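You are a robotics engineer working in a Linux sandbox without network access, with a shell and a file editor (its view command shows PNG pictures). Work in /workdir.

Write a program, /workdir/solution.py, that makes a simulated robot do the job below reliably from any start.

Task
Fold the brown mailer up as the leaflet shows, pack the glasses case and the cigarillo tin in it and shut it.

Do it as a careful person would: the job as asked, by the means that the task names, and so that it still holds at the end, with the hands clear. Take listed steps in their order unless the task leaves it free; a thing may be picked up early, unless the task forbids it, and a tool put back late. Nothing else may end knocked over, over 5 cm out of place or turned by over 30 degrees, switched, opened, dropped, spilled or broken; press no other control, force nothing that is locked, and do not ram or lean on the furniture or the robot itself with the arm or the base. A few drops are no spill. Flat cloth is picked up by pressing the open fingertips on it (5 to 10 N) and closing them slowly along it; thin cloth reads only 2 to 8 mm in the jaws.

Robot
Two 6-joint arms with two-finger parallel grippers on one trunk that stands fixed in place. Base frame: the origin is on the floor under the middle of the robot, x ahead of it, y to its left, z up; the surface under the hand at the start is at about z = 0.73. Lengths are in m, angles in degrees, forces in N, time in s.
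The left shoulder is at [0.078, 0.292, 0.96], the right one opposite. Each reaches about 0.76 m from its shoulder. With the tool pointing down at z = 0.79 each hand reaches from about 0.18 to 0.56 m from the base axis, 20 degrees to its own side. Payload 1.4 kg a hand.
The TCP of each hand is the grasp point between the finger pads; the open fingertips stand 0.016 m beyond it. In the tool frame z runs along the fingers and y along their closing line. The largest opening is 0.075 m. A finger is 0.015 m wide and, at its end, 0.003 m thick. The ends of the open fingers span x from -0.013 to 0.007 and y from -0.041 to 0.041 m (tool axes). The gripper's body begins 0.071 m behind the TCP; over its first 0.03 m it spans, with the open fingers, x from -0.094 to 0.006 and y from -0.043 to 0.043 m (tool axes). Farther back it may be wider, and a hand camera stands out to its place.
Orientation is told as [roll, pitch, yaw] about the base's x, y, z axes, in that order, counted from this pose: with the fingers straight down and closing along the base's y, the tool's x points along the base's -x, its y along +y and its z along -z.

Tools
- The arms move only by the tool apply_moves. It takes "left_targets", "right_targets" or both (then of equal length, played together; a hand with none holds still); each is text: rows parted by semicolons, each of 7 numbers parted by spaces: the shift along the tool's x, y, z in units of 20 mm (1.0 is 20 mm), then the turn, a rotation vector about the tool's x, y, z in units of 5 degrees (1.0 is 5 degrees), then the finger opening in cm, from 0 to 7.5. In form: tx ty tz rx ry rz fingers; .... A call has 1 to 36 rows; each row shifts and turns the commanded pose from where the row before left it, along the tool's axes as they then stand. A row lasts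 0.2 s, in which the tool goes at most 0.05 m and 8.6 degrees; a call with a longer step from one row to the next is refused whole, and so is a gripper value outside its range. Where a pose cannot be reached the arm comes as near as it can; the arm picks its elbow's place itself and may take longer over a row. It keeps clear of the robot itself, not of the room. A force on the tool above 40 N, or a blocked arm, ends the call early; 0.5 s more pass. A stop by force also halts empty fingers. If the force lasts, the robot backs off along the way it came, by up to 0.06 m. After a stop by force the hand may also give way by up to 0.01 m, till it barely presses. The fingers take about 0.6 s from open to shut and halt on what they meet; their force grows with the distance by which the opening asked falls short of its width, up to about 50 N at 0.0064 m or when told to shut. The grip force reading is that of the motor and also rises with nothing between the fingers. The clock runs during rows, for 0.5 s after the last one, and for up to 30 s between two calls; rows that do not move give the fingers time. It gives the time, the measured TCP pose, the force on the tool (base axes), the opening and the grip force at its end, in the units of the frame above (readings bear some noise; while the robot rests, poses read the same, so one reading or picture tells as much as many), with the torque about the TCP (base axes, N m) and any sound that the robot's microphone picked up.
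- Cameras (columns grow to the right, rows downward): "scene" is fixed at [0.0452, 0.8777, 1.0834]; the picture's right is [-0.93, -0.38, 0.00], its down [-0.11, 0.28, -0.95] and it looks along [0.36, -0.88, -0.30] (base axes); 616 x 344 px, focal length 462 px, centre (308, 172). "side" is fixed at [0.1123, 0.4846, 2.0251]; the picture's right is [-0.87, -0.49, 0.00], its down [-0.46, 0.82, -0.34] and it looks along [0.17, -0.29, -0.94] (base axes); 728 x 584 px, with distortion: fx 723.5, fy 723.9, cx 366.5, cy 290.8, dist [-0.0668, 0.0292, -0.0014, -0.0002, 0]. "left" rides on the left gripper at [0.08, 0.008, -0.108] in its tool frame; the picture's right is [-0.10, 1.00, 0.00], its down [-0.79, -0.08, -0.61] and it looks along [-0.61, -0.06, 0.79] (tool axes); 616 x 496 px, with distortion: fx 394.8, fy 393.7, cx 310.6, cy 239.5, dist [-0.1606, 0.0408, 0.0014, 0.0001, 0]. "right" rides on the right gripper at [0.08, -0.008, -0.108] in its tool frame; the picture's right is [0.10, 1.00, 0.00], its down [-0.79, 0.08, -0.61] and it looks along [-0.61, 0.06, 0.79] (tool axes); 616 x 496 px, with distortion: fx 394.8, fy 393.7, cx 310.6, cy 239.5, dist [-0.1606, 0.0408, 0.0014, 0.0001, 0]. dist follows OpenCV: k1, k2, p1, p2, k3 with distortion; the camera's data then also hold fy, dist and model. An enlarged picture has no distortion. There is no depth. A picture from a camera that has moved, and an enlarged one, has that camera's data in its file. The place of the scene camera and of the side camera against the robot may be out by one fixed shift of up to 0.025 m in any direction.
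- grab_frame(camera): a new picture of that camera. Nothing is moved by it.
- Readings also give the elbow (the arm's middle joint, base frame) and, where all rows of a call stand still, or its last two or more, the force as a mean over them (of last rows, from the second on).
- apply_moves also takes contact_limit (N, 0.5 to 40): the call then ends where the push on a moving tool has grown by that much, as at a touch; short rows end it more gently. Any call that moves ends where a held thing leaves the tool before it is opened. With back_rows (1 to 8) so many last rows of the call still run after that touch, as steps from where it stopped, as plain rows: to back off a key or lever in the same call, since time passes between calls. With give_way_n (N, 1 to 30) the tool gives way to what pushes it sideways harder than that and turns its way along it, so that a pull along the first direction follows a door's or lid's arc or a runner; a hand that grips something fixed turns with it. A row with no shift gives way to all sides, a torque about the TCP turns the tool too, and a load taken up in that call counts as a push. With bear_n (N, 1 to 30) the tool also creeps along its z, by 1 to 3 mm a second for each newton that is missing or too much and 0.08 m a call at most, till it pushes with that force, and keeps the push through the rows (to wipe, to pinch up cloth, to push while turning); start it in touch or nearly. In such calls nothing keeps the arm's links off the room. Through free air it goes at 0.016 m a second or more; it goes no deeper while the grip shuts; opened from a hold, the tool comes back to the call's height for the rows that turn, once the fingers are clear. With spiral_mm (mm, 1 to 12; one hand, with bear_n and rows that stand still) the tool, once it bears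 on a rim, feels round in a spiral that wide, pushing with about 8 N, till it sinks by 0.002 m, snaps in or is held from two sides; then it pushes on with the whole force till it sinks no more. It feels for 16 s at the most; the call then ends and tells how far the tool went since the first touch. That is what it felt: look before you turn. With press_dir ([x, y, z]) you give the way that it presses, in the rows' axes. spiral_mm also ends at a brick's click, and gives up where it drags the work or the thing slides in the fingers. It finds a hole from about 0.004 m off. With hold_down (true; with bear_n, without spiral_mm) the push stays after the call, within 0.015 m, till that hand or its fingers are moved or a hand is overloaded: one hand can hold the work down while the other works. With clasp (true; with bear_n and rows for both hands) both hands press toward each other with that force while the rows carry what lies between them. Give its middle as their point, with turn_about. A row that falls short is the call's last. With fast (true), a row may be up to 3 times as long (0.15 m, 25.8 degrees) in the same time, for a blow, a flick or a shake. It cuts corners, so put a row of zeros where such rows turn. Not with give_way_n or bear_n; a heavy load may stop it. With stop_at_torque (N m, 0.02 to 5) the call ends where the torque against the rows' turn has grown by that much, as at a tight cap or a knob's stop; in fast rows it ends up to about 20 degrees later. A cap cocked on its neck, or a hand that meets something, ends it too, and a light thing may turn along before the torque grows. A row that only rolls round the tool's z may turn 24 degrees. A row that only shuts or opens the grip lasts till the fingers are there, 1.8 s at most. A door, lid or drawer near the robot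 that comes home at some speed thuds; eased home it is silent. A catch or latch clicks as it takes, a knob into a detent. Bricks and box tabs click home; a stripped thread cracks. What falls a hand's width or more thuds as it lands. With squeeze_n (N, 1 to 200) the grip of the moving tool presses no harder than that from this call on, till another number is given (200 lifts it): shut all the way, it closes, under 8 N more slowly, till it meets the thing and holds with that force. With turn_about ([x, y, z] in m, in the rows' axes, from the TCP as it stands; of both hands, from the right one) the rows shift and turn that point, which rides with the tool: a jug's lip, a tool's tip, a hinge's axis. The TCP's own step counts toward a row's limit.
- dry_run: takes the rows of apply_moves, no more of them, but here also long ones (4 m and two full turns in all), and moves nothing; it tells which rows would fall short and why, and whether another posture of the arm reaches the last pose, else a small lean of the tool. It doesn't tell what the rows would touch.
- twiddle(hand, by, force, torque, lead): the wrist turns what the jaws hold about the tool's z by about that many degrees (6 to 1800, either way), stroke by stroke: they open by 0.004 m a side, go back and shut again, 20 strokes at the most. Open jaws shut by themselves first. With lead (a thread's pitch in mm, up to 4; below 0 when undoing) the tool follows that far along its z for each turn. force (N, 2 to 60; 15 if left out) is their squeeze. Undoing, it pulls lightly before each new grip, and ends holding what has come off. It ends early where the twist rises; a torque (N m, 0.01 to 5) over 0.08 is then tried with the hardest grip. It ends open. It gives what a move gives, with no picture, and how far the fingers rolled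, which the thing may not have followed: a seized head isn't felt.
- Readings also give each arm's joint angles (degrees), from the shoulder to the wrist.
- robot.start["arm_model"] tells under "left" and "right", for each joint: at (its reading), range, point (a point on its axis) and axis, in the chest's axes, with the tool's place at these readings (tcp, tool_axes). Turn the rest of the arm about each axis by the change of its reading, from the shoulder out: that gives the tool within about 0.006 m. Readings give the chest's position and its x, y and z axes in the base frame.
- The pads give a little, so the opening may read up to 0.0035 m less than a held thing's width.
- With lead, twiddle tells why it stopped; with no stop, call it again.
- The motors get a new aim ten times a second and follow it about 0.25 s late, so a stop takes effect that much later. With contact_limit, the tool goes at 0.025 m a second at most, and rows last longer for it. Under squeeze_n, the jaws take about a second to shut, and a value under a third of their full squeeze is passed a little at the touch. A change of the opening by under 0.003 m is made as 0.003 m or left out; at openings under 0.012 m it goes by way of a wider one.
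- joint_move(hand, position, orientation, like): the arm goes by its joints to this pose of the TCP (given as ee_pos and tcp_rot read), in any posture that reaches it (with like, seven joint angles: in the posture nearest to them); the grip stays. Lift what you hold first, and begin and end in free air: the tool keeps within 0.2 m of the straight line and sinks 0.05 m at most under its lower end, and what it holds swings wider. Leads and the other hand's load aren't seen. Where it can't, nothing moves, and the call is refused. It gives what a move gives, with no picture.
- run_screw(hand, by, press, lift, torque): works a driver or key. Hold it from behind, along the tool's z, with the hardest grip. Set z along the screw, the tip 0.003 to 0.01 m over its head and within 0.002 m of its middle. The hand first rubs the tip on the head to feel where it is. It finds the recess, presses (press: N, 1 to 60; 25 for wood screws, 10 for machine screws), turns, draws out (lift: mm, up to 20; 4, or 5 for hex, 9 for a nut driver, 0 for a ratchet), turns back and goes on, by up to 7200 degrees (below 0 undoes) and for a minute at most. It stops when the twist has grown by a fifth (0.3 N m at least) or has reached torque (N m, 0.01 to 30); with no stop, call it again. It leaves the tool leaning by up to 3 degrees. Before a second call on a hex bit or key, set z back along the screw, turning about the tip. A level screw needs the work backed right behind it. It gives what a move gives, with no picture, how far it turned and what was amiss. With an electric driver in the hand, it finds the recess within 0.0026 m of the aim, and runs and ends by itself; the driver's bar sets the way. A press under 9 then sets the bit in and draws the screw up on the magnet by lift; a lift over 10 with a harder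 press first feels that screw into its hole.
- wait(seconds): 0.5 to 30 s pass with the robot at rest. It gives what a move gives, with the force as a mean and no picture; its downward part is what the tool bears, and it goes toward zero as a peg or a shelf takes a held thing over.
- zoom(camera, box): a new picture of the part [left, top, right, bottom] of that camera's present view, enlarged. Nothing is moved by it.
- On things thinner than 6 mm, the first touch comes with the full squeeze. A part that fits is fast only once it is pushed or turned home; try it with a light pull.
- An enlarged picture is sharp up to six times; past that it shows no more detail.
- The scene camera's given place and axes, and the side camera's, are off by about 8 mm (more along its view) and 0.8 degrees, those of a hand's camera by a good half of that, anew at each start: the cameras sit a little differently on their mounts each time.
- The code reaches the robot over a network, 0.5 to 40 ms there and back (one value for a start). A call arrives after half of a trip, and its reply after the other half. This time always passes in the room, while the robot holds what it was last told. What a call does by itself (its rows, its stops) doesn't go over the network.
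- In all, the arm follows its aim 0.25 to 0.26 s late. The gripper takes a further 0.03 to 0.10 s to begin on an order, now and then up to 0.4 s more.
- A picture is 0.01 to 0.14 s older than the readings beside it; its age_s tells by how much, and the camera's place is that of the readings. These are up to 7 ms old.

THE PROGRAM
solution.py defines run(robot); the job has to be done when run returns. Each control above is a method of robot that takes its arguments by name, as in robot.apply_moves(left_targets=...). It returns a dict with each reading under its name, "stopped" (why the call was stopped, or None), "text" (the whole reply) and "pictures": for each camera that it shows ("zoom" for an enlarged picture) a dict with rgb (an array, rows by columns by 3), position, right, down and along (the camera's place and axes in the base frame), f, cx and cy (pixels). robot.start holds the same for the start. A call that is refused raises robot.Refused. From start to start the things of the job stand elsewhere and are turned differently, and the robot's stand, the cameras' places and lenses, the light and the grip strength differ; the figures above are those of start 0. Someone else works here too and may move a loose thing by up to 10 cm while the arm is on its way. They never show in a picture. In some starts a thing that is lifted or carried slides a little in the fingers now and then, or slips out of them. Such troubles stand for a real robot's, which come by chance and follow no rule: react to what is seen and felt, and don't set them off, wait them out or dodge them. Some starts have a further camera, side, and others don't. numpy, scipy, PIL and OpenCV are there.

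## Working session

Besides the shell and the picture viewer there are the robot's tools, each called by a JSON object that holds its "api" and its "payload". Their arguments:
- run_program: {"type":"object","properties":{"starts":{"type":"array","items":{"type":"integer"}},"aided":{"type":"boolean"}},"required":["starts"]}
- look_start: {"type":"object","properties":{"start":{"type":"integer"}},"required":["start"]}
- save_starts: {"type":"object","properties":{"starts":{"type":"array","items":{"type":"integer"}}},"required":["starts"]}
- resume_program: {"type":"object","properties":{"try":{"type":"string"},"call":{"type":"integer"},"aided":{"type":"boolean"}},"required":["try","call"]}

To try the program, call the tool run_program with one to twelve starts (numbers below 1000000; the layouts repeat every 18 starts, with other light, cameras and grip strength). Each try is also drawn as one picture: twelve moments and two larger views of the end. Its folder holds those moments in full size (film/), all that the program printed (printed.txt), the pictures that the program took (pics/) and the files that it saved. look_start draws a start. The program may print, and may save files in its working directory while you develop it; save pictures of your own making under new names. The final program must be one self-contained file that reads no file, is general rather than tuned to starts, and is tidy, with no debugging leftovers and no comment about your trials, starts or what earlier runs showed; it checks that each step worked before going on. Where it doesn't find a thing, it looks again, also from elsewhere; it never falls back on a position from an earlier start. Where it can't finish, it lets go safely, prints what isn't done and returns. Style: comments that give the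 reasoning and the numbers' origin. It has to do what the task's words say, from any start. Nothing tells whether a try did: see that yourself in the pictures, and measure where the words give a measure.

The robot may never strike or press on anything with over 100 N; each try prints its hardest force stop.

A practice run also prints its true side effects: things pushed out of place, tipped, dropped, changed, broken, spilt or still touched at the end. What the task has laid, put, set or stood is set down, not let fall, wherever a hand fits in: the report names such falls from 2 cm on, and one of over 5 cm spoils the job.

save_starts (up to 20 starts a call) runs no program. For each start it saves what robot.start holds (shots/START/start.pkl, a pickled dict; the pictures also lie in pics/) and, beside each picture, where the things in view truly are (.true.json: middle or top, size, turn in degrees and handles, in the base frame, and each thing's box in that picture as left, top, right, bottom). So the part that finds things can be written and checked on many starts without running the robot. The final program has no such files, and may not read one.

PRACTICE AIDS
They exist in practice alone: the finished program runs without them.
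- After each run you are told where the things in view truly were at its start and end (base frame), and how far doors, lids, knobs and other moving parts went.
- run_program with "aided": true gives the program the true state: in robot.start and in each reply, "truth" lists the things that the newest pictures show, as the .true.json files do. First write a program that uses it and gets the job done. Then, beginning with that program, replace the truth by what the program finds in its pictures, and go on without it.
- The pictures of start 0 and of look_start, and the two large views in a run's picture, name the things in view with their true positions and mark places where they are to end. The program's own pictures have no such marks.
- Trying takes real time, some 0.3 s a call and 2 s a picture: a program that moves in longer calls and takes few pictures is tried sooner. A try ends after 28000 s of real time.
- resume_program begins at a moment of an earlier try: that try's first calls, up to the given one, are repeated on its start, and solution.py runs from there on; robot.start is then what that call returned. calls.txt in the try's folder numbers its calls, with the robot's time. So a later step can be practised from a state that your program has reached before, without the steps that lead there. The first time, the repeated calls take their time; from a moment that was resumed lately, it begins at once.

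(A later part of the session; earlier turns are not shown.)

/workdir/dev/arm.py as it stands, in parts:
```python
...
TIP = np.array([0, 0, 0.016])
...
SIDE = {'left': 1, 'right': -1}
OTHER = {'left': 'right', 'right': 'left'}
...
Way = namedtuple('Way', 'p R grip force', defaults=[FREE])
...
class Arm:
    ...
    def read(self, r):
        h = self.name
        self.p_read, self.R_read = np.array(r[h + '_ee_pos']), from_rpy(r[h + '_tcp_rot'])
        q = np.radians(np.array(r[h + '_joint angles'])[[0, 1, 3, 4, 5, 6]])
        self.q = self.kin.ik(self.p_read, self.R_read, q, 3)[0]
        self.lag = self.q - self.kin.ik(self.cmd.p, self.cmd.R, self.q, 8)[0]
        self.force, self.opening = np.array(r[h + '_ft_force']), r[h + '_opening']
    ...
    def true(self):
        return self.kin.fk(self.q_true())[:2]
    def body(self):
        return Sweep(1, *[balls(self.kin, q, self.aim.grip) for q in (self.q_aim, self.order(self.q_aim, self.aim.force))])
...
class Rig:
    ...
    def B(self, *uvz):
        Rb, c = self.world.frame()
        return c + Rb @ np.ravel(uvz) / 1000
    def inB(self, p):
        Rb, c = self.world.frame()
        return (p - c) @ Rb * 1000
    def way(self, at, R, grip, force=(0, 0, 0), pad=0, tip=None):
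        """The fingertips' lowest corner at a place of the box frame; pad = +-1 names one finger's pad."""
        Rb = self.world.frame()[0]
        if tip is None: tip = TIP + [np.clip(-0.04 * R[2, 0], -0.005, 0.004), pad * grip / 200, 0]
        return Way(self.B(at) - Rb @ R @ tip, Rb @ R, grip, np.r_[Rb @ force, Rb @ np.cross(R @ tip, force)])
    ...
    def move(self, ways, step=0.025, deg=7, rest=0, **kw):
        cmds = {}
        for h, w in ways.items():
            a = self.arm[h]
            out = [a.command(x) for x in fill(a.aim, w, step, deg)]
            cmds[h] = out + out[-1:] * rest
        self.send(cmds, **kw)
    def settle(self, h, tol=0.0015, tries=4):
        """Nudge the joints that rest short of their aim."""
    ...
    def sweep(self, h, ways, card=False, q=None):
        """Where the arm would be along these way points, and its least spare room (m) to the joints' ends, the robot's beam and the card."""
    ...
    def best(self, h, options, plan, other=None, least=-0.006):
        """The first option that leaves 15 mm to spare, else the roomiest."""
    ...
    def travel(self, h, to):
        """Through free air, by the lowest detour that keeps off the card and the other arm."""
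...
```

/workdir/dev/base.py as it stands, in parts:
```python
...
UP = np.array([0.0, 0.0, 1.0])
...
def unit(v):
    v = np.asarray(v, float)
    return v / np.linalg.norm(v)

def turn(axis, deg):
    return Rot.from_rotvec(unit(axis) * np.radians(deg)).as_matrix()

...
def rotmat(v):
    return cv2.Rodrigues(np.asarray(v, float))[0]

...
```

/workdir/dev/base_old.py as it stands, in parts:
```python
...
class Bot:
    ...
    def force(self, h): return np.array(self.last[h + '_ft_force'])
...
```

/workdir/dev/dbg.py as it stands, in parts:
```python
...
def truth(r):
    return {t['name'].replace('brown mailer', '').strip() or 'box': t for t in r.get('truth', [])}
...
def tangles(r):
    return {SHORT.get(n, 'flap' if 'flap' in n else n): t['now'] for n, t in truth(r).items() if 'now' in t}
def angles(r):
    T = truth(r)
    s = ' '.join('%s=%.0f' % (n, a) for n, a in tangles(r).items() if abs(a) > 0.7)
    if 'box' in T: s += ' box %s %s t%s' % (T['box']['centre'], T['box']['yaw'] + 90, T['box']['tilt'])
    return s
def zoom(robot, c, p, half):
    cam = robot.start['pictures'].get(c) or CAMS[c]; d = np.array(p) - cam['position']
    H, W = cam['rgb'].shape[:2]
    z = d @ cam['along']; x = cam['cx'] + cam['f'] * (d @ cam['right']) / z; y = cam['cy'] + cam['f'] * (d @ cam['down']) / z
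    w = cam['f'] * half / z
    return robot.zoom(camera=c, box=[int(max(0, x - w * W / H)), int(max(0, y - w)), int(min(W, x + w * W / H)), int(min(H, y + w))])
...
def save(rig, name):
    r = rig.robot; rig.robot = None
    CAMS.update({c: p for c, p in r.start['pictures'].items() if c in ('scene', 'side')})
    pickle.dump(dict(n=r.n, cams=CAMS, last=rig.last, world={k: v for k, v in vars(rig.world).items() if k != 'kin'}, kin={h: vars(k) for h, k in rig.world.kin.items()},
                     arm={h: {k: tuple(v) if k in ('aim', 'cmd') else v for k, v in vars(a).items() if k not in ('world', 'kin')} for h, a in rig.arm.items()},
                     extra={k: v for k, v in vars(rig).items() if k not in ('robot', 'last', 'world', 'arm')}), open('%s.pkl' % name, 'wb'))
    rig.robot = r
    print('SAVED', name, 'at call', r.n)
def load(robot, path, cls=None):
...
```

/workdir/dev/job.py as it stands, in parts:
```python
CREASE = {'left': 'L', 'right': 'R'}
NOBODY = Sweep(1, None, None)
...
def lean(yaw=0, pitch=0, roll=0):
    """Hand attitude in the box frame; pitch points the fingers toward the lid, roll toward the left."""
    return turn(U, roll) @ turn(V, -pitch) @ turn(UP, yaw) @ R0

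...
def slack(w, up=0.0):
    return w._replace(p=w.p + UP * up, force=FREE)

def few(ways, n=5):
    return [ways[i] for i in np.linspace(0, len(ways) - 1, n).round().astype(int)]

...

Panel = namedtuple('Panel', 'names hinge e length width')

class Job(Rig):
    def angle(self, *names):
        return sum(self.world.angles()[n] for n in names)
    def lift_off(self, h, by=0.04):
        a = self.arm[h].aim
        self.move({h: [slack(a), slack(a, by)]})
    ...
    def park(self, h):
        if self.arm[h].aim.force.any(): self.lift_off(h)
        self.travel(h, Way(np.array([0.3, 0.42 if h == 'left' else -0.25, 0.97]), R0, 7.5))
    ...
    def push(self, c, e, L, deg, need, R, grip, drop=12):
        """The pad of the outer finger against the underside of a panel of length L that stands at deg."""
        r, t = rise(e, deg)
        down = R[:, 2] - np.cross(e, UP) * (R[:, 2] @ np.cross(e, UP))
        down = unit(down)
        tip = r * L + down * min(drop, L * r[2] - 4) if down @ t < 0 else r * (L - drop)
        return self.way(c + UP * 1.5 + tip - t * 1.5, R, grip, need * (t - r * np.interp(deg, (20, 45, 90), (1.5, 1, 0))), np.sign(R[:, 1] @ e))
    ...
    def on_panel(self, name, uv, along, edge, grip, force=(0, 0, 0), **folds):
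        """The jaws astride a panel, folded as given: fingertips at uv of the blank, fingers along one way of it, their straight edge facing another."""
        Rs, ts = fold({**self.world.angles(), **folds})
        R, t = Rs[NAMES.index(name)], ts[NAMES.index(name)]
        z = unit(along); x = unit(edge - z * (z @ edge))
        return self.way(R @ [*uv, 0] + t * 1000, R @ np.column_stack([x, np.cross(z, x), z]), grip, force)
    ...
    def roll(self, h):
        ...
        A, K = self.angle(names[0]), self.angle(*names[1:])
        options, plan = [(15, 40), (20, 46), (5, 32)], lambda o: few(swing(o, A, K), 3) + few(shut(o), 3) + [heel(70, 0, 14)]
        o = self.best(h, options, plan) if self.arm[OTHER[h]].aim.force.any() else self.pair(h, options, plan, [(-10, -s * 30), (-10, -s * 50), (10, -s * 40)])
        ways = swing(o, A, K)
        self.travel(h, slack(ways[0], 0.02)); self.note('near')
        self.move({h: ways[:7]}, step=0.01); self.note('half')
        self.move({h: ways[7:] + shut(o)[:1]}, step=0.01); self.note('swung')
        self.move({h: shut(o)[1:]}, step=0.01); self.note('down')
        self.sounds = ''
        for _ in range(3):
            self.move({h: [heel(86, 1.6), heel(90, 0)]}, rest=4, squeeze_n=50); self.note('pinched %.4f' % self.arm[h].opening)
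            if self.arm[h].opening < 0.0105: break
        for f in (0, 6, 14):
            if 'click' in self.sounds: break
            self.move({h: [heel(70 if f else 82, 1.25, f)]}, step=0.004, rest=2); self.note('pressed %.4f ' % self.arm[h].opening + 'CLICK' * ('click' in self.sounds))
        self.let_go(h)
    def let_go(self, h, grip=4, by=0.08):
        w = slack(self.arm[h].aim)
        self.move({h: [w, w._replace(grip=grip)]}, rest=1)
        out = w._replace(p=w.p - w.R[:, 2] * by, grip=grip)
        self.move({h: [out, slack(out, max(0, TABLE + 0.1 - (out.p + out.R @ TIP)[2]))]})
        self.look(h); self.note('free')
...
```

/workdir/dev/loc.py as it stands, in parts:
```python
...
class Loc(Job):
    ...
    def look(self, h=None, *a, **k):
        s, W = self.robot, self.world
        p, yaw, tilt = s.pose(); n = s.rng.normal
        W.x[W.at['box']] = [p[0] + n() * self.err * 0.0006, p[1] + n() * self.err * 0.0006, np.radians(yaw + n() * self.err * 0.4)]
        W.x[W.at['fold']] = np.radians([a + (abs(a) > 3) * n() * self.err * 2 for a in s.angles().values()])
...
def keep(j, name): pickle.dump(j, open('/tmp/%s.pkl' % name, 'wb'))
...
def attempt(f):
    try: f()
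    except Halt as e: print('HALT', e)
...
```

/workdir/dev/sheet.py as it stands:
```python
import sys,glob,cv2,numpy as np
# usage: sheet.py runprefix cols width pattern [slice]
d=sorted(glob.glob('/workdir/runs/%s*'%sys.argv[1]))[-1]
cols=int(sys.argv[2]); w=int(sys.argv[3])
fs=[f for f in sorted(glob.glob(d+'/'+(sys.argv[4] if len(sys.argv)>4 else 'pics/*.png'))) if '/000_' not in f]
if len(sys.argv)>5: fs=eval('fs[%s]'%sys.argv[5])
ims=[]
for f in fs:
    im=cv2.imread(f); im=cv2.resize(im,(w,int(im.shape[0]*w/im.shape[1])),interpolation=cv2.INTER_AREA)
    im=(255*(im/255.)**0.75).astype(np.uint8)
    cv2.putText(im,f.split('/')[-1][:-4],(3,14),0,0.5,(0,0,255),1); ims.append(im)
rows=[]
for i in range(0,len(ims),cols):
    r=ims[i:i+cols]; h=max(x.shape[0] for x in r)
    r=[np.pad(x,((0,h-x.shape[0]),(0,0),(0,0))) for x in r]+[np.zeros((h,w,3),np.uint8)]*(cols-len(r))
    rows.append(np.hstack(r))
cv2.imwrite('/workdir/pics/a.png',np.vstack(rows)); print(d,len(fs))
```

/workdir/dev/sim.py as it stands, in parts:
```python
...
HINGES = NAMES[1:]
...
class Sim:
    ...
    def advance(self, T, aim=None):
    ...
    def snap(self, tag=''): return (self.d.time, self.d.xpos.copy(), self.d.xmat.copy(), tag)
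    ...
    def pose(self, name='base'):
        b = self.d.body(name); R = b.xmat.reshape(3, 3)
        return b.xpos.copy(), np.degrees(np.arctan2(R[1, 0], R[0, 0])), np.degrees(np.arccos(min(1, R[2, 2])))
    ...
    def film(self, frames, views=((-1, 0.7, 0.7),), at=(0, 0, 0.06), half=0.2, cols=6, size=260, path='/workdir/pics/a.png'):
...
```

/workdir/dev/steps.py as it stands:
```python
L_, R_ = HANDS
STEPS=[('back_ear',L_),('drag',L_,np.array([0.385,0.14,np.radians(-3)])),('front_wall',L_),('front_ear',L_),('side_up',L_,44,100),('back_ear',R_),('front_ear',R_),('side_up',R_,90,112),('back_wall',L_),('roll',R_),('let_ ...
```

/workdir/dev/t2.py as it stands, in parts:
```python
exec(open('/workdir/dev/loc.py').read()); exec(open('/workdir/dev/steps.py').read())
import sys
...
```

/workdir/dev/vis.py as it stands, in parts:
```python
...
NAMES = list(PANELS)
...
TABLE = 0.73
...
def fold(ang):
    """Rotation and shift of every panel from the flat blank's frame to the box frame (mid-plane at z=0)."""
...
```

{"api": "resume_program", "payload": {"try": "039_start2", "call": 218, "aided": true}}

```text
start 2: the program ran to its end; ended at 350 s after 24 calls; force stops 0; side effects: parcel is still touched; parcel right inner is still touched; picture: runs/043_start2/film.png
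truly, at the start (base frame, m): brown mailer middle [0.346, 0.14, 0.731], turned -106.0 degrees; glasses case middle [0.405, -0.208, 0.748], turned -117.0 degrees; brown mailer inside top [0.35, 0.138, 0.733], turned -106.0 degrees; cigarillo tin middle [0.483, -0.248, 0.747], turned -117.0 degrees; brown mailer left outer wall middle [0.383, 0.267, 0.731], turned to -0.0 degrees (shut 90.0, open 0.0); brown mailer front wall middle [0.257, 0.165, 0.731], turned to 0.0 degrees (shut 90.0, open 0.0); brown mailer left front ear middle [0.291, 0.281, 0.731], turned to -0.0 degrees (shut 90.0, open 0.0); brown mailer back wall middle [0.435, 0.114, 0.731], turned to -0.0 degrees (shut 90.0, open 0.0); brown mailer left wall top middle [0.393, 0.303, 0.731], turned to 0.0 degrees (shut 90.0, open 0.0); brown mailer left back ear middle [0.468, 0.231, 0.731], turned to 0.0 degrees (shut 90.0, open 0.0); brown mailer left inner wall middle [0.403, 0.338, 0.731], turned to 0.0 degrees (shut 90.0, open 0.0); brown mailer right outer wall middle [0.309, 0.012, 0.731], turned to -0.0 degrees (shut 90.0, open 0.0); brown mailer right front ear middle [0.224, 0.048, 0.731], turned to -0.0 degrees (shut 90.0, open 0.0); brown mailer right back ear middle [0.4, -0.002, 0.731], turned to 0.0 degrees (shut 90.0, open 0.0); brown mailer lid middle [0.523, 0.088, 0.731], turned to -0.0 degrees (shut 90.0, open 0.0); brown mailer left lid wing middle [0.554, 0.196, 0.731], turned to 0.0 degrees (shut 90.0, open 0.0)
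truly, at the end (base frame, m): brown mailer middle [0.384, 0.145, 0.731], turned -92.0 degrees; glasses case middle [0.405, -0.208, 0.748], turned -117.0 degrees; brown mailer inside top [0.388, 0.145, 0.733], turned -92.0 degrees; cigarillo tin middle [0.483, -0.248, 0.747], turned -117.0 degrees; brown mailer right inner wall middle [0.381, 0.054, 0.766], turned to 90.9 degrees (shut 90.0, open 0.0); brown mailer right outer wall middle [0.381, 0.047, 0.766], turned to 89.6 degrees (shut 90.0, open 0.0); brown mailer right front ear middle [0.347, 0.051, 0.765], turned to 89.5 degrees (shut 90.0, open 0.0); brown mailer left wall top middle [0.387, 0.24, 0.801], turned to 69.4 degrees (shut 90.0, open 0.0); brown mailer right back ear middle [0.416, 0.049, 0.765], turned to 89.5 degrees (shut 90.0, open 0.0); brown mailer right wall top middle [0.381, 0.05, 0.8], turned to 88.5 degrees (shut 90.0, open 0.0); brown mailer left front ear middle [0.353, 0.241, 0.765], turned to 89.6 degrees (shut 90.0, open 0.0); brown mailer front wall middle [0.324, 0.147, 0.765], turned to 87.3 degrees (shut 90.0, open 0.0); brown mailer left inner wall middle [0.387, 0.236, 0.768], turned to 109.3 degrees (shut 90.0, open 0.0); brown mailer left outer wall middle [0.387, 0.243, 0.766], turned to 89.9 degrees (shut 90.0, open 0.0); brown mailer back wall middle [0.445, 0.143, 0.766], turned to 87.1 degrees (shut 90.0, open 0.0); brown mailer left back ear middle [0.421, 0.239, 0.765], turned to 89.6 degrees (shut 90.0, open 0.0)
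truly, parts that move: brown mailer left outer wall turns from 90 (shut) to 0 (open) degrees: -0 at the start, -0 to 90.4 on the way, 89.9 at the end; brown mailer front wall turns from 90 (shut) to 0 (open) degrees: 0 at the start, 0 to 87.9 on the way, 87.3 at the end; brown mailer left front ear turns from 90 (shut) to 0 (open) degrees: -0 at the start, -0 to 90.2 on the way, 89.6 at the end; brown mailer back wall turns from 90 (shut) to 0 (open) degrees: -0 at the start, -0 to 87.5 on the way, 87.1 at the end; brown mailer left wall top turns from 90 (shut) to 0 (open) degrees: 0 at the start, 0 to 96.4 on the way, 69.4 at the end; brown mailer left back ear turns from 90 (shut) to 0 (open) degrees: 0 at the start, 0 to 90.3 on the way, 89.6 at the end; brown mailer left inner wall turns from 90 (shut) to 0 (open) degrees: 0 at the start, 0 to 109.4 on the way, 109.3 at the end; brown mailer right outer wall turns from 90 (shut) to 0 (open) degrees: -0 at the start, -0 to 89.6 on the way, 89.6 at the end
322.3 #219 up |  box 382 145 -1 t0 | [-20.  93.  88.] F[ 3.  1. -1.] [-33. -92. 105.] F[ 0. -0. -2.]
-- 11 roll left
322.3 #220 pair 0.016 (15, 40) hold [ -8. -47.   5.] [  2. -22.  58.] |  box 382 145 -1 t0 | [-20.  93.  88.] F[ 3.  1. -1.] [-33. -92. 105.] F[ 0. -0. -2.]
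331.0 #223 near | innerL=8 topL=51 box 382 146 -1 t0 | [ 11. 182.  50.] F[-0.  1.  1.] [-10. -46.   6.] F[-1. -1. 20.]
333.4 #225 half | innerL=7 outerL=58 box 382 146 -1 t0 | [ 16. 160.  54.] F[ 1.  2. -1.] [ -9. -46.   6.] F[-1. -2. 23.]
335.9 #227 swung | topL=71 innerL=12 outerL=90 bearL=90 fearL=90 box 382 146 -1 t0 | [11. 84. 58.] F[-1.  8.  3.] [ -9. -46.   6.] F[-2. -1. 21.]
339.6 #229 down | innerL=65 topL=96 box 382 146 -1 t0 | [15. 88. 24.] F[-7.  1. 12.] [ -9. -46.   6.] F[-2. -1. 21.]
341.3 #231 pinched 0.0086 | innerL=109 topL=71 back=87 box 384 145 -2 t0 | [18. 96. 25.] F[-4. -1. -2.] [ -9. -46.   6.] F[-2. -2. 23.]
342.8 #233 pressed 0.0125  | topL=69 box 384 145 -2 t0 | [31. 95. 22.] F[-1. -0.  2.] [ -9. -46.   6.] F[-1. -2. 22.]
344.4 #235 pressed 0.0125  |  box 384 145 -2 t0 | [33. 93. 23.] F[-17.   2.  34.] [ -8. -46.   6.] F[-2. -1. 20.]
345.9 #237 pressed 0.0129  |  box 384 145 -2 t0 | [32. 94. 20.] F[-14.   3.  36.] [ -8. -46.   6.] F[-1. -2. 22.]
349.8 #241 free |  box 384 145 -2 t0 | [-22.  90. 101.] F[-0.  1. -1.] [-10. -46.   6.] F[-1. -2. 22.]
SAVED s12 at call 242
```

```bash
cd /workdir/dev && cat > e24.py <<'E'
def run(robot):
    j = load(robot, '/workdir/runs/039_start2/s11.pkl')
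    def note(tag):
        A = tangles(j.last); a = j.arm['left']
        print('%5.1f #%d %s' % (j.last['time_s'], j.robot.n, tag), [A.get(n) for n in ('outerL', 'topL', 'innerL', 'front', 'back', 'fearL', 'bearL')], j.inB(a.true()[0] + a.true()[1] @ TIP), a.force.round(), a.opening, 'click' in j.sounds, truth(j.last).get('box', {}).get('centre'))
    j.note = note
    j.lift_off('right', 0.035); j.note('up')
    j.roll('left')
    save(j, 'r')
    j.robot.grab_frame(camera='left')
    j.robot.grab_frame(camera='right')
    h = 'left'
    for u in (0, 30):
        w = lambda z, f=0: j.way((u, 93, z), lean(0, 35, 0), 0, -f * UP)
        j.move({h: [w(100), w(82)]}); j.settle(h); j.note('above')
        for f in (0, 5, 10, 16):
            j.move({h: [w(71, f)]}, step=0.004, rest=1); j.note('press %d' % f)
        j.move({h: [w(100)]})
    j.travel(h, j.way((-20, 200, 150), lean(0, 30, 0), 0))
    j.lift_off('right', 0.1)
    j.travel('right', j.way((0, 40, 110), lean(90, 0, 0), 7.5))
    j.robot.grab_frame(camera='right')
    j.robot.zoom(camera='right', box=[150, 120, 460, 370])
E
./mk.sh base.py vis.py body.py est.py arm.py job.py dbg.py steps.py e24.py
```

```text
(no output)
```

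{"api": "resume_program", "payload": {"try": "039_start2", "call": 218, "aided": true}}

```text
start 2: the program crashed; ended at 350 s after 14 calls; force stops 0; side effects: parcel is still touched; parcel right inner is still touched; picture: runs/044_start2/film.png
truly, at the start (base frame, m): brown mailer middle [0.346, 0.14, 0.731], turned -106.0 degrees; glasses case middle [0.405, -0.208, 0.748], turned -117.0 degrees; brown mailer inside top [0.35, 0.138, 0.733], turned -106.0 degrees; cigarillo tin middle [0.483, -0.248, 0.747], turned -117.0 degrees; brown mailer left outer wall middle [0.383, 0.267, 0.731], turned to -0.0 degrees (shut 90.0, open 0.0); brown mailer front wall middle [0.257, 0.165, 0.731], turned to 0.0 degrees (shut 90.0, open 0.0); brown mailer left front ear middle [0.291, 0.281, 0.731], turned to -0.0 degrees (shut 90.0, open 0.0); brown mailer back wall middle [0.435, 0.114, 0.731], turned to -0.0 degrees (shut 90.0, open 0.0); brown mailer left wall top middle [0.393, 0.303, 0.731], turned to 0.0 degrees (shut 90.0, open 0.0); brown mailer left back ear middle [0.468, 0.231, 0.731], turned to 0.0 degrees (shut 90.0, open 0.0); brown mailer left inner wall middle [0.403, 0.338, 0.731], turned to 0.0 degrees (shut 90.0, open 0.0); brown mailer right outer wall middle [0.309, 0.012, 0.731], turned to -0.0 degrees (shut 90.0, open 0.0); brown mailer right front ear middle [0.224, 0.048, 0.731], turned to -0.0 degrees (shut 90.0, open 0.0); brown mailer right back ear middle [0.4, -0.002, 0.731], turned to 0.0 degrees (shut 90.0, open 0.0); brown mailer lid middle [0.523, 0.088, 0.731], turned to -0.0 degrees (shut 90.0, open 0.0); brown mailer left lid wing middle [0.554, 0.196, 0.731], turned to 0.0 degrees (shut 90.0,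 open 0.0)
truly, at the end (base frame, m): brown mailer middle [0.384, 0.145, 0.731], turned -92.0 degrees; glasses case middle [0.405, -0.208, 0.748], turned -117.0 degrees; brown mailer inside top [0.388, 0.145, 0.733], turned -92.0 degrees; cigarillo tin middle [0.483, -0.248, 0.747], turned -117.0 degrees; brown mailer right inner wall middle [0.381, 0.054, 0.766], turned to 90.8 degrees (shut 90.0, open 0.0); brown mailer right outer wall middle [0.381, 0.046, 0.766], turned to 89.6 degrees (shut 90.0, open 0.0); brown mailer right front ear middle [0.347, 0.051, 0.765], turned to 89.5 degrees (shut 90.0, open 0.0); brown mailer left wall top middle [0.387, 0.24, 0.801], turned to 69.4 degrees (shut 90.0, open 0.0); brown mailer right back ear middle [0.415, 0.049, 0.765], turned to 89.5 degrees (shut 90.0, open 0.0); brown mailer right wall top middle [0.381, 0.05, 0.8], turned to 88.6 degrees (shut 90.0, open 0.0); brown mailer left front ear middle [0.353, 0.241, 0.765], turned to 89.6 degrees (shut 90.0, open 0.0); brown mailer front wall middle [0.324, 0.147, 0.765], turned to 87.5 degrees (shut 90.0, open 0.0); brown mailer left inner wall middle [0.387, 0.236, 0.768], turned to 109.3 degrees (shut 90.0, open 0.0); brown mailer left outer wall middle [0.387, 0.243, 0.766], turned to 89.9 degrees (shut 90.0, open 0.0); brown mailer back wall middle [0.445, 0.143, 0.766], turned to 87.2 degrees (shut 90.0, open 0.0); brown mailer left back ear middle [0.421, 0.239, 0.765], turned to 89.6 degrees (shut 90.0, open 0.0)
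truly, parts that move: brown mailer left outer wall turns from 90 (shut) to 0 (open) degrees: -0 at the start, -0 to 90.4 on the way, 89.9 at the end; brown mailer front wall turns from 90 (shut) to 0 (open) degrees: 0 at the start, 0 to 87.9 on the way, 87.5 at the end; brown mailer left front ear turns from 90 (shut) to 0 (open) degrees: -0 at the start, -0 to 90 on the way, 89.6 at the end; brown mailer back wall turns from 90 (shut) to 0 (open) degrees: -0 at the start, -0 to 87.5 on the way, 87.2 at the end; brown mailer left wall top turns from 90 (shut) to 0 (open) degrees: 0 at the start, 0 to 96 on the way, 69.4 at the end; brown mailer left back ear turns from 90 (shut) to 0 (open) degrees: 0 at the start, 0 to 90.1 on the way, 89.6 at the end; brown mailer left inner wall turns from 90 (shut) to 0 (open) degrees: 0 at the start, 0 to 109.4 on the way, 109.3 at the end; brown mailer right outer wall turns from 90 (shut) to 0 (open) degrees: -0 at the start, -0 to 89.6 on the way, 89.6 at the end
6.6] [ 11.6 181.5  50.1] [-0.  1.  1.] 0.0109 False [0.382, 0.145, 0.731]
333.4 #223 half [56.5, 51.5, 7.0, 87.9, 87.5, 85.9, 86.6] [ 15.9 161.8  53.3] [ 1.  2. -1.] 0.0601 False [0.382, 0.145, 0.731]
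335.9 #224 swung [90.4, 70.7, 12.0, 87.9, None, 90.0, 90.1] [11.1 84.5 58. ] [-2.  7.  3.] 0.0605 False [0.382, 0.145, 0.731]
339.7 #225 down [90.1, 96.0, 65.2, 87.9, 87.5, 89.6, 89.6] [14.9 87.9 23.8] [-8.  1. 13.] 0.0254 False [0.382, 0.145, 0.731]
341.4 #226 pinched 0.0086 [90.0, 71.9, 108.3, 87.4, 87.2, 89.6, 89.6] [17.9 95.8 24.5] [-2. -1. -5.] 0.0086 False [0.384, 0.145, 0.732]
342.9 #227 pressed 0.0125  [89.9, 69.3, 109.4, 87.4, 87.2, 89.6, 89.6] [32.5 94.4 23.2] [-1. -0.  2.] 0.0125 False [0.384, 0.145, 0.731]
344.4 #228 pressed 0.0125  [89.9, 69.6, 109.1, 87.4, 87.2, 89.6, 89.6] [34.2 93.9 23.4] [-15.   2.  30.] 0.0125 False [0.384, 0.145, 0.731]
346.0 #229 pressed 0.0125  [89.9, 69.6, 109.1, 87.5, 87.2, 89.6, 89.6] [32.9 93.9 19.9] [-13.   3.  35.] 0.0125 False [0.384, 0.145, 0.731]
350.0 #232 free [89.9, 69.4, 109.3, 87.5, 87.2, 89.6, 89.6] [-27.4  91.7  96. ] [ 1. -0. -2.] 0.0398 False [0.384, 0.145, 0.731]
Traceback (most recent call last):
  File "solution.py", line 978, in run
    save(j, 'r')
    ~~~~^^^^^^^^
  File "solution.py", line 897, in save
    pickle.dump(dict(n=r.n, cams=CAMS, last=rig.last, world={k: v for k, v in vars(rig.world).items() if k != 'kin'}, kin={h: vars(k) for h, k in rig.world.kin.items()},
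    ~~~~~~~~~~~^^^^^^^^^^^^^^^^^^^^^^^^^^^^^^^^^^^^^^^^^^^^^^^^^^^^^^^^^^^^^^^^^^^^^^^^^^^^^^^^^^^^^^^^^^^^^^^^^^^^^^^^^^^^^^^^^^^^^^^^^^^^^^^^^^^^^^^^^^^^^^^^^^^^^^^^^^
AttributeError: Can't get local object 'run.<locals>.note'
```

```bash
cd /workdir/dev && sed -i "s/    j.note = note/    Aided.note = lambda self, tag: note(tag)/" e24.py && ./mk.sh base.py vis.py body.py est.py arm.py job.py dbg.py steps.py e24.py
```

```text
(no output)
```

{"api": "resume_program", "payload": {"try": "039_start2", "call": 218, "aided": true}}

```text
start 2: the program crashed; ended at 373 s after 36 calls; force stops 0; side effects: none; picture: runs/045_start2/film.png
truly, at the start (base frame, m): brown mailer middle [0.346, 0.14, 0.731], turned -106.0 degrees; glasses case middle [0.405, -0.208, 0.748], turned -117.0 degrees; brown mailer inside top [0.35, 0.138, 0.733], turned -106.0 degrees; cigarillo tin middle [0.483, -0.248, 0.747], turned -117.0 degrees; brown mailer left outer wall middle [0.383, 0.267, 0.731], turned to -0.0 degrees (shut 90.0, open 0.0); brown mailer front wall middle [0.257, 0.165, 0.731], turned to 0.0 degrees (shut 90.0, open 0.0); brown mailer left front ear middle [0.291, 0.281, 0.731], turned to -0.0 degrees (shut 90.0, open 0.0); brown mailer back wall middle [0.435, 0.114, 0.731], turned to -0.0 degrees (shut 90.0, open 0.0); brown mailer left wall top middle [0.393, 0.303, 0.731], turned to 0.0 degrees (shut 90.0, open 0.0); brown mailer left back ear middle [0.468, 0.231, 0.731], turned to 0.0 degrees (shut 90.0, open 0.0); brown mailer left inner wall middle [0.403, 0.338, 0.731], turned to 0.0 degrees (shut 90.0, open 0.0); brown mailer right outer wall middle [0.309, 0.012, 0.731], turned to -0.0 degrees (shut 90.0, open 0.0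); brown mailer right front ear middle [0.224, 0.048, 0.731], turned to -0.0 degrees (shut 90.0, open 0.0); brown mailer right back ear middle [0.4, -0.002, 0.731], turned to 0.0 degrees (shut 90.0, open 0.0); brown mailer lid middle [0.523, 0.088, 0.731], turned to -0.0 degrees (shut 90.0, open 0.0); brown mailer left lid wing middle [0.554, 0.196, 0.731], turned to 0.0 degrees (shut 90.0, open 0.0)
truly, at the end (base frame, m): brown mailer middle [0.384, 0.145, 0.731], turned -92.0 degrees; glasses case middle [0.405, -0.208, 0.748], turned -117.0 degrees; brown mailer inside top [0.388, 0.145, 0.733], turned -92.0 degrees; cigarillo tin middle [0.483, -0.248, 0.747], turned -117.0 degrees; brown mailer right wall top middle [0.381, 0.05, 0.8], turned to 88.0 degrees (shut 90.0, open 0.0); brown mailer lid middle [0.448, 0.143, 0.857], turned to -3.2 degrees (shut 90.0, open 0.0); brown mailer right inner wall middle [0.381, 0.053, 0.766], turned to 91.4 degrees (shut 90.0, open 0.0); brown mailer right lid wing middle [0.445, 0.031, 0.857], turned to 0.0 degrees (shut 90.0, open 0.0); brown mailer right outer wall middle [0.381, 0.046, 0.766], turned to 89.6 degrees (shut 90.0, open 0.0); brown mailer right front ear middle [0.348, 0.051, 0.764], turned to 89.5 degrees (shut 90.0, open 0.0); brown mailer right back ear middle [0.414, 0.049, 0.765], turned to 89.5 degrees (shut 90.0, open 0.0); brown mailer front wall middle [0.325, 0.147, 0.765], turned to 89.4 degrees (shut 90.0, open 0.0); brown mailer back wall middle [0.444, 0.143, 0.766], turned to 89.1 degrees (shut 90.0, open 0.0); brown mailer left lid wing middle [0.452, 0.255, 0.857], turned to 0.0 degrees (shut 90.0, open 0.0); brown mailer tuck flap middle [0.455, 0.143, 0.944], turned to -0.7 degrees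 (shut 90.0, open 0.0); brown mailer left wall top middle [0.387, 0.24, 0.799], turned to 93.3 degrees (shut 90.0, open 0.0)
truly, parts that move: brown mailer left outer wall turns from 90 (shut) to 0 (open) degrees: -0 at the start, -0 to 90.4 on the way, 89.6 at the end; brown mailer front wall turns from 90 (shut) to 0 (open) degrees: 0 at the start, 0 to 89.4 on the way, 89.4 at the end; brown mailer left front ear turns from 90 (shut) to 0 (open) degrees: -0 at the start, -0 to 90.3 on the way, 89.5 at the end; brown mailer back wall turns from 90 (shut) to 0 (open) degrees: -0 at the start, -0 to 89.3 on the way, 89.1 at the end; brown mailer left wall top turns from 90 (shut) to 0 (open) degrees: 0 at the start, 0 to 98.3 on the way, 93.3 at the end; brown mailer left back ear turns from 90 (shut) to 0 (open) degrees: 0 at the start, 0 to 90.4 on the way, 89.5 at the end; brown mailer left inner wall turns from 90 (shut) to 0 (open) degrees: 0 at the start, 0 to 108 on the way, 86.1 at the end; brown mailer right outer wall turns from 90 (shut) to 0 (open) degrees: -0 at the start, -0 to 89.6 on the way, 89.6 at the end
3 #228 pressed 0.0125 CLICK [89.6, 90.5, 88.9, 89.0, 89.0, 89.5, 89.5] [33.9 93.5 20.6] [-13.   1.  28.] 0.0125 True [0.384, 0.145, 0.731]
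347.8 #231 free [89.6, 90.5, 88.9, 89.2, 89.2, 89.5, None] [-21.8  92.9 104.1] [-0.  1. -1.] 0.0394 True [0.384, 0.145, 0.731]
SAVED r at call 231
351.1 #237 above [89.6, 90.5, 88.9, 89.2, 89.2, 89.5, 89.5] [ 3.2 92.5 83.5] [-1.  0. -2.] 0.0 True [0.384, 0.145, 0.731]
352.5 #238 press 0 [90.3, 90.9, 88.8, 89.3, 89.2, 89.8, 89.8] [ 3.3 91.4 75. ] [-5.  1. 11.] 0.0 True [0.384, 0.145, 0.731]
353.6 #239 press 5 [90.3, 90.9, 88.8, 89.3, 89.2, 89.9, 89.9] [ 4.6 92.2 75.4] [-5.  1. 13.] 0.0 True [0.384, 0.145, 0.731]
354.7 #240 press 10 [90.3, 93.6, 86.7, 89.3, 89.3, 90.0, 90.0] [ 5.3 92.2 74.9] [-4.  0. 20.] 0.0 True [0.384, 0.145, 0.731]
356.0 #241 press 16 [90.3, 94.0, 86.3, 89.3, 89.3, 90.0, 90.0] [ 2.4 91.9 71. ] [-4.  0. 25.] 0.0 True [0.384, 0.145, 0.731]
362.0 #247 above [89.6, 93.2, 86.1, 89.3, 89.3, 89.5, 89.5] [32.9 94.1 83.3] [-0.  1. -2.] 0.0 True [0.384, 0.145, 0.731]
363.3 #248 press 0 [89.6, 93.2, 86.1, 89.4, 89.2, 89.5, 89.5] [35.3 92.6 74.9] [-4.  1.  8.] 0.0 True [0.384, 0.145, 0.731]
364.4 #249 press 5 [89.7, 93.2, 86.1, 89.4, 89.2, 89.5, 89.5] [36.7 92.8 75.1] [-4.  0. 14.] 0.0 True [0.384, 0.145, 0.731]
365.5 #250 press 10 [90.3, 93.2, 86.1, 89.4, 89.1, 89.8, 89.8] [36.8 91.7 75. ] [-3.  2. 16.] 0.0 True [0.384, 0.145, 0.731]
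366.9 #251 press 16 [90.3, 94.1, 86.1, 89.4, 89.1, 90.0, 90.0] [34.9 92.8 73.1] [-2.  0. 22.] 0.0 True [0.384, 0.145, 0.731]
Traceback (most recent call last):
  File "solution.py", line 990, in run
    j.travel('right', j.way((0, 40, 110), lean(90, 0, 0), 7.5))
    ~~~~~~~~^^^^^^^^^^^^^^^^^^^^^^^^^^^^^^^^^^^^^^^^^^^^^^^^^^^
  File "solution.py", line 565, in travel
    self.move({h: via + [to]}, step=0.04, deg=8)
    ~~~~~~~~~^^^^^^^^^^^^^^^^^^^^^^^^^^^^^^^^^^^
  File "solution.py", line 504, in move
    out = [a.command(x) for x in fill(a.aim, w, step, deg)]
           ~~~~~~~~~^^^
  File "solution.py", line 443, in command
    if err > 0.004: raise Halt('the %s arm cannot reach %s' % (self.name, np.round(way.p, 3)))
                    ^^^^^^^^^^^^^^^^^^^^^^^^^^^^^^^^^^^^^^^^^^^^^^^^^^^^^^^^^^^^^^^^^^^^^^^^^^
<run_path>.Halt: the right arm cannot reach [0.4 0.1 0.9]
```

```bash
cd /workdir; ls runs/045_start2/pics | tail -5; python3 dev/sheet.py 045 2 700 'pics/*.png' '-4:'
```

```text
273_left.png
274_left.json
274_left.png
275_right.json
275_right.png
/workdir/runs/045_start2 4
```

```bash
cd /workdir; head -14 runs/045_start2/printed.txt; echo; head -12 runs/044_start2/printed.txt
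```

```text
322.3 #219 up [23.2, 40.5, 6.6, None, None, 85.0, 86.7] [-20.2  93.   88.4] [ 3.  1. -1.] 0.0402 False [0.382, 0.145, 0.731]
322.3 #219 pair 0.016 (15, 40) hold [ -8. -47.   5.] [  2. -22.  58.] [23.2, 40.5, 6.6, None, None, 85.0, 86.7] [-20.2  93.   88.4] [ 3.  1. -1.] 0.0402 False [0.382, 0.145, 0.731]
331.1 #222 near [23.9, 48.8, 7.9, 87.9, 87.5, 85.0, 86.6] [ 12.  181.4  50. ] [-0.  1.  1.] 0.0109 False [0.382, 0.145, 0.731]
333.5 #223 half [56.9, 51.8, 7.1, 87.9, 87.5, 85.9, 86.6] [ 16.1 160.2  54. ] [ 1.  2. -1.] 0.0601 False [0.382, 0.145, 0.731]
336.0 #224 swung [90.4, 70.3, 11.9, 87.9, None, 90.3, 90.4] [11.8 84.4 58.4] [-2.  6.  2.] 0.0605 False [0.382, 0.145, 0.731]
339.6 #225 down [90.2, 98.3, 62.0, 87.9, 87.5, 89.8, 89.8] [15.3 87.3 24.8] [-6.  2. 11.] 0.0257 False [0.382, 0.145, 0.731]
341.3 #226 pinched 0.0086 [89.9, 72.2, 108.0, 87.4, 87.2, 89.6, 89.6] [18.4 95.7 25.5] [-4. -0. -3.] 0.0086 False [0.384, 0.145, 0.731]
342.8 #227 pressed 0.0125  [89.7, 77.8, 101.4, 87.5, 87.2, 89.5, 89.5] [31.4 94.5 22.8] [-2.  0.  2.] 0.0125 False [0.384, 0.145, 0.731]
344.3 #228 pressed 0.0125 CLICK [89.6, 90.5, 88.9, 89.0, 89.0, 89.5, 89.5] [33.9 93.5 20.6] [-13.   1.  28.] 0.0125 True [0.384, 0.145, 0.731]
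347.8 #231 free [89.6, 90.5, 88.9, 89.2, 89.2, 89.5, None] [-21.8  92.9 104.1] [-0.  1. -1.] 0.0394 True [0.384, 0.145, 0.731]
SAVED r at call 231
351.1 #237 above [89.6, 90.5, 88.9, 89.2, 89.2, 89.5, 89.5] [ 3.2 92.5 83.5] [-1.  0. -2.] 0.0 True [0.384, 0.145, 0.731]
352.5 #238 press 0 [90.3, 90.9, 88.8, 89.3, 89.2, 89.8, 89.8] [ 3.3 91.4 75. ] [-5.  1. 11.] 0.0 True [0.384, 0.145, 0.731]
353.6 #239 press 5 [90.3, 90.9, 88.8, 89.3, 89.2, 89.9, 89.9] [ 4.6 92.2 75.4] [-5.  1. 13.] 0.0 True [0.384, 0.145, 0.731]

322.3 #219 up [23.2, 40.5, 6.6, None, None, 85.0, 86.7] [-20.2  93.   88.5] [ 3.  1. -1.] 0.0402 False [0.382, 0.145, 0.731]
322.3 #219 pair 0.016 (15, 40) hold [ -8. -47.   5.] [  2. -22.  58.] [23.2, 40.5, 6.6, None, None, 85.0, 86.7] [-20.2  93.   88.5] [ 3.  1. -1.] 0.0402 False [0.382, 0.145, 0.731]
331.1 #222 near [23.4, 50.1, 8.2, 87.9, 87.5, 85.0, 86.6] [ 11.6 181.5  50.1] [-0.  1.  1.] 0.0109 False [0.382, 0.145, 0.731]
333.4 #223 half [56.5, 51.5, 7.0, 87.9, 87.5, 85.9, 86.6] [ 15.9 161.8  53.3] [ 1.  2. -1.] 0.0601 False [0.382, 0.145, 0.731]
335.9 #224 swung [90.4, 70.7, 12.0, 87.9, None, 90.0, 90.1] [11.1 84.5 58. ] [-2.  7.  3.] 0.0605 False [0.382, 0.145, 0.731]
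339.7 #225 down [90.1, 96.0, 65.2, 87.9, 87.5, 89.6, 89.6] [14.9 87.9 23.8] [-8.  1. 13.] 0.0254 False [0.382, 0.145, 0.731]
341.4 #226 pinched 0.0086 [90.0, 71.9, 108.3, 87.4, 87.2, 89.6, 89.6] [17.9 95.8 24.5] [-2. -1. -5.] 0.0086 False [0.384, 0.145, 0.732]
342.9 #227 pressed 0.0125  [89.9, 69.3, 109.4, 87.4, 87.2, 89.6, 89.6] [32.5 94.4 23.2] [-1. -0.  2.] 0.0125 False [0.384, 0.145, 0.731]
344.4 #228 pressed 0.0125  [89.9, 69.6, 109.1, 87.4, 87.2, 89.6, 89.6] [34.2 93.9 23.4] [-15.   2.  30.] 0.0125 False [0.384, 0.145, 0.731]
346.0 #229 pressed 0.0125  [89.9, 69.6, 109.1, 87.5, 87.2, 89.6, 89.6] [32.9 93.9 19.9] [-13.   3.  35.] 0.0125 False [0.384, 0.145, 0.731]
350.0 #232 free [89.9, 69.4, 109.3, 87.5, 87.2, 89.6, 89.6] [-27.4  91.7  96. ] [ 1. -0. -2.] 0.0398 False [0.384, 0.145, 0.731]
Traceback (most recent call last):
```

```bash
cd /workdir
cd dev && python3 - <<'E'
s=open('job.py').read()
a=s.index("        self.sounds = ''\n"); b=s.index("    def let_go(")
s=s[:a]+'''        self.sounds = ''
        for _ in range(3):
            self.move({h: [heel(86, 1.6), heel(90, 0)]}, rest=4, squeeze_n=50); self.note('pinched %.4f' % self.arm[h].opening)
            if self.arm[h].opening > 0.0105: continue
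            for f in (3, 10):
                if 'click' in self.sounds: break
                self.move({h: [heel(73, 0, f)]}, step=0.005, rest=2, squeeze_n=5); self.note('pressed %.4f ' % self.arm[h].opening + 'CLICK' * ('click' in self.sounds))
            if 'click' in self.sounds: break
        self.let_go(h)
'''+s[b:]
s+='''    def on_goods(self, thing, o, grip, pose=None, floor=None):
        """The jaws across the goods' width, leaning by o[1] toward one end, the fingertips 3 mm above what the goods lie on."""
        x, y, yaw = thing.pose if pose is None else pose
        R = rotmat(UP * (yaw + np.pi * o[0])) @ lean(0, o[1], 0)
        at = np.array([x, y, (thing.floor if floor is None else floor) + 0.003]) + unit(R[:, 0] * [1, 1, 0]) * 0.002
        return Way(at - R @ (TIP + [0.005, 0, 0]), R, grip)
    def pack(self, thing, floor):
        h = 'right'
        self.park('left')
        wide = thing.size[1] * 100
        def place(o, grip):
            x, y, yaw = self.world.x[self.world.at['box']]
            return self.on_goods(thing, (0, o[1]), grip, (*self.B(-2, 0, 0)[:2], yaw + np.pi / 2), floor)
        o = self.best(h, [(end, lean) for lean in (20, 30, 10, 40) for end in (0, 1)], lambda o: [self.on_goods(thing, o, 7.5), slack(place(o, wide), 0.085), place(o, wide)])
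        w = self.on_goods(thing, o, 7.5)
        self.travel(h, slack(w, 0.04))
        self.move({h: [slack(w, 0.012)]}); self.settle(h); self.move({h: [w]}, step=0.006); self.note('around')
        self.move({h: [w._replace(grip=0)]}, rest=4, squeeze_n=25); self.note('gripped %.4f' % self.arm[h].opening)
        over = slack(place(o, 0), TABLE + 0.09 - floor)
        self.move({h: [slack(w, 0.03)._replace(grip=0), w._replace(p=np.r_[w.p[:2], over.p[2]], grip=0), over]}, carrying=True); self.note('over')
        self.settle(h)
        self.move({h: [slack(place(o, 0), 0.012), slack(place(o, 0), -0.002)]}, step=0.012, rest=1, carrying=True); self.note('set')
        self.move({h: [place(o, wide + 0.9)]}, rest=2)
        self.move({h: [slack(over, 0.01)._replace(grip=wide + 0.9)]})
        self.look(h); self.note('rest')
    def on_flap(self, h, o, lid, flap, grip=0, press=0):
        """The jaws astride the flap at o[0] from its middle, the fingers slanting inward by o[1]."""
        s = SIDE[h]
        return self.on_panel('flap', (241.5 + 14, s * o[0]), turn(UP, s * o[1]) @ -U, s * V, grip, -press * UP, lid=lid, flap=flap)
    def grip_flap(self, h, o):
        lid, flap = self.angle('lid'), self.angle('flap')
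        w = self.on_flap(h, o, lid, flap, 4)
        self.travel(h, slack(w, 0.07))
        self.move({h: [w]}, step=0.02)
        self.move({h: [w._replace(grip=0)]}, rest=2, squeeze_n=50)
        self.move({h: [self.on_flap(h, o, lid, flap, 0, 6)]}); self.note('held')
    def wing(self, h):
        s, g, name = SIDE[h], OTHER[h], 'wing' + CREASE[h]
        def at(o, deg, need=0, off=0):
            Rs, ts = fold({**self.world.angles(), name: deg})
            R, t = Rs[NAMES.index(name)], ts[NAMES.index(name)]
            hand = turn(UP, s * o[1] * np.clip(deg / 130, 0, 1)) @ lean(-s * 90, 0, -s * o[0])
            return self.way(R @ [192, s * (87.5 + 44), -4.5 - off] + t * 1000, hand, 0, R[:, 2] * need)
        options, holds = [(r, y) for r in (60, 50, 70) for y in (30, 45, 20)], [(v, r) for v in (15, 35) for r in (20, 35, 45, 5)]
        plan = lambda o: [at(o, deg, 3) for deg in (0, 50, 100, 160)]
        o = self.best(h, options, plan, NOBODY)
        self.grip_flap(g, self.best(g, holds, lambda k: [self.on_flap(g, k, 0, 0, 4), self.on_flap(g, k, 0, 0, 0, 6)], self.sweep(h, plan(o))))
        start = self.angle(name)
        first = at(o, start, 0, 14)
        self.travel(h, first._replace(p=first.p - first.R[:, 2] * 0.035))
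        self.move({h: [first]}); self.note('behind')
        self.move({h: [at(o, deg, np.interp(deg - start, (0, 15), (0.5, 3))) for deg in np.linspace(start, 160, 22)]}, step=0.01, rest=12); self.note('over')
        back = [at(o, deg, 0, 3) for deg in range(150, 79, -10)]
        self.move({h: back + [back[-1]._replace(p=back[-1].p - back[-1].R[:, 2] * 0.04)]})
        self.look(h); self.note('rest')
    def off_flap(self, h):
        w = slack(self.arm[h].aim)
        self.move({h: [w, w._replace(grip=3)]}, rest=1)
        self.move({h: [slack(w, 0.065)._replace(grip=3)]})
        self.look(h); self.note('free')
    def flap(self, h):
        self.park(OTHER[h])
        path = lambda o: [self.on_flap(h, o, -o[2] * min(1, deg / 60), deg, 0, 6) for deg in np.linspace(0, 112, 15)]
        o = self.best(h, [(v, r, back) for back in (10, 20, 30) for r in (30, 45, 15, 0) for v in (0, 20)], lambda o: few(path(o)))
        self.grip_flap(h, o)
        self.move({h: path(o)}, rest=2); self.note('over')
        w = self.on_flap(h, o, 0, 62)
        self.move({h: path(o)[:8:-1] + [w, w._replace(grip=3)]}, rest=1)
        self.move({h: [w._replace(p=w.p - w.R[:, 2] * 0.065, grip=3)]})
        self.look(h); self.note('rest')
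    def on_lid(self, h, o, lid, flap, pitch, r, push=(0, 0)):
        """One fingertip on the flap, r from its crease, and the other on the lid: the jaws hold the corner like a V-block."""
        Rs, ts = fold({**self.world.angles(), 'lid': lid, 'flap': flap})
        (A, a), (B, b) = [(Rs[NAMES.index(n)], ts[NAMES.index(n)] * 1000) for n in ('lid', 'flap')]
        R = turn(V, -pitch) @ lean(-SIDE[h] * 90, 0, -SIDE[h] * o[1])
        back = turn(V, -pitch) @ U
        front = B @ [241.5 + r, SIDE[h] * o[0], -1.5] + b
        gap = np.clip(((a - front) @ A[:, 2] - 1.5) / (back @ A[:, 2]), 0, 75)
        return self.way(front + back * gap / 2, R, gap / 10, B[:, 2] * push[0] + A[:, 2] * push[1])
'''
s=s.replace("Panel = namedtuple(","Goods = namedtuple('Goods', 'name size pose floor')\nPanel = namedtuple(")
open('job.py','w').write(s)
E
cat > t3.py <<'E'
exec(open('/workdir/dev/loc.py').read())
def boxed(start=2, box=(0.385,0.14,-3), goods=False, **kw):
    s=Sim(start, box=box, **kw); m,d=s.m,s.d
    A=dict(front=89.3,back=89.3,fearL=89.5,fearR=89.5,bearL=89.5,bearR=89.5,outerL=89.8,outerR=89.8,topL=90,topR=90,innerL=90,innerR=90)
    for n,a in A.items():
        i=HINGES.index(n); d.qpos[s.hq[i]]=m.qpos_spring[s.hq[i]]=np.radians(a); s.peak[i]=120
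    if goods:
        for n,z in (('case',0.733+0.0107),('tin',0.733+0.0212+0.0092)):
            a=m.body(n).jntadr[0]; q=m.jnt_qposadr[a]; y=np.radians(box[2]+90)
            d.qpos[q:q+7]=[box[0],box[1],z,np.cos(y/2),0,0,np.sin(y/2)]
    s.advance(0.4); return Loc(s)
def thing(j,n,size):
    p,yaw,t=j.robot.pose(n); return Goods(n,size,(p[0],p[1],np.radians(yaw)),0.738)
def show(j,half=0.22,n=12,**kw):
    s=j.robot; s.film(([f for f in s.frames if f[3][:4] not in ('pair','best')]+[s.snap()])[-n:],half=half,at=(0,0,0.1),**kw)
E
cat > t4.py <<'E'
exec(open('/workdir/dev/t3.py').read())
j=boxed(); j.loud=True
def go():
    j.pack(thing(j,'case',(0.135,0.052,0.021)),0.733); j.pack(thing(j,'tin',(0.105,0.048,0.018)),0.754)
    for n in ('case','tin'): p,y,t=j.robot.pose(n); print(n,j.inB(p),y,t)
    keep(j,'g')
attempt(go); show(j)
E
time python3 t4.py
```

```text
  2.4 best 0.033 (1, 20) | front=89 back=89 fearL=90 bearL=90 outerL=90 topL=90 innerL=90 fearR=90 bearR=90 outerR=90 topR=90 innerR=90 | box 385 140 -3.0 t0 | bearL/outerL:0.1 bearR/outerR:0.1
  6.9 around |  | box 385 140 -3.0 t0 | 
  8.4 gripped 0.0520 |  | box 385 140 -3.0 t0 | case/Rfp0:25.9 case/Rfm0:25.0
 12.7 over |  | box 391 167 5.2 t0 | case/Rfp0:25.0 case/Rfm0:25.1 case/wingR:0.4 flap/Rfm3:0.4
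 15.9 set | topR=96 innerR=85 | box 391 168 5.3 t0 | case/Rfp0:26.8 case/Rfm0:27.0 case/topR:6.8 fearR/outerR:0.1 fearR/innerR:1.0 bearR/innerR:1.8 case/Rfm1:13.3 case/Rfp1:14.2 bearR/outerR:0.1 fearL/outerL:0.1
 18.5 rest | topR=90 innerR=90 | box 390 167 5.0 t0 | case/innerR:0.6 case/Rfp0:1.8 front/Rfp2:0.9 fearL/outerL:0.1
 19.2 best 0.037 (1, 30) |  | box 389 167 5.0 t0 | case/innerR:0.4
 25.6 around |  | box 388 167 4.4 t0 | case/innerR:0.6
 27.1 gripped 0.0479 |  | box 388 166 4.2 t0 | case/innerR:0.4 Rfp0/tin:25.2 Rfm0/tin:25.0
 32.0 over |  | box 394 187 12.6 t0 | case/innerR:2.5 Rfp0/tin:25.0 Rfm0/tin:25.0 flap/Rfm3:3.1
 34.8 set |  | box 394 187 12.7 t0 | Rfp0/tin:26.9 Rfm0/tin:25.1 case/tin:12.0
 37.4 rest |  | box 394 187 12.7 t0 | Rfp0/tin:6.1 Rfm0/tin:6.1 case/tin:0.7 front/Rfp2:0.2
case [ -8.7 -18.6  13.5] -87.62255762601563 0.06370970449787783
tin [-11.  -17.5  33. ] -85.16700787863456 0.11326308804092622
real	0m5.879s
user	0m5.823s
sys	0m0.100s
```

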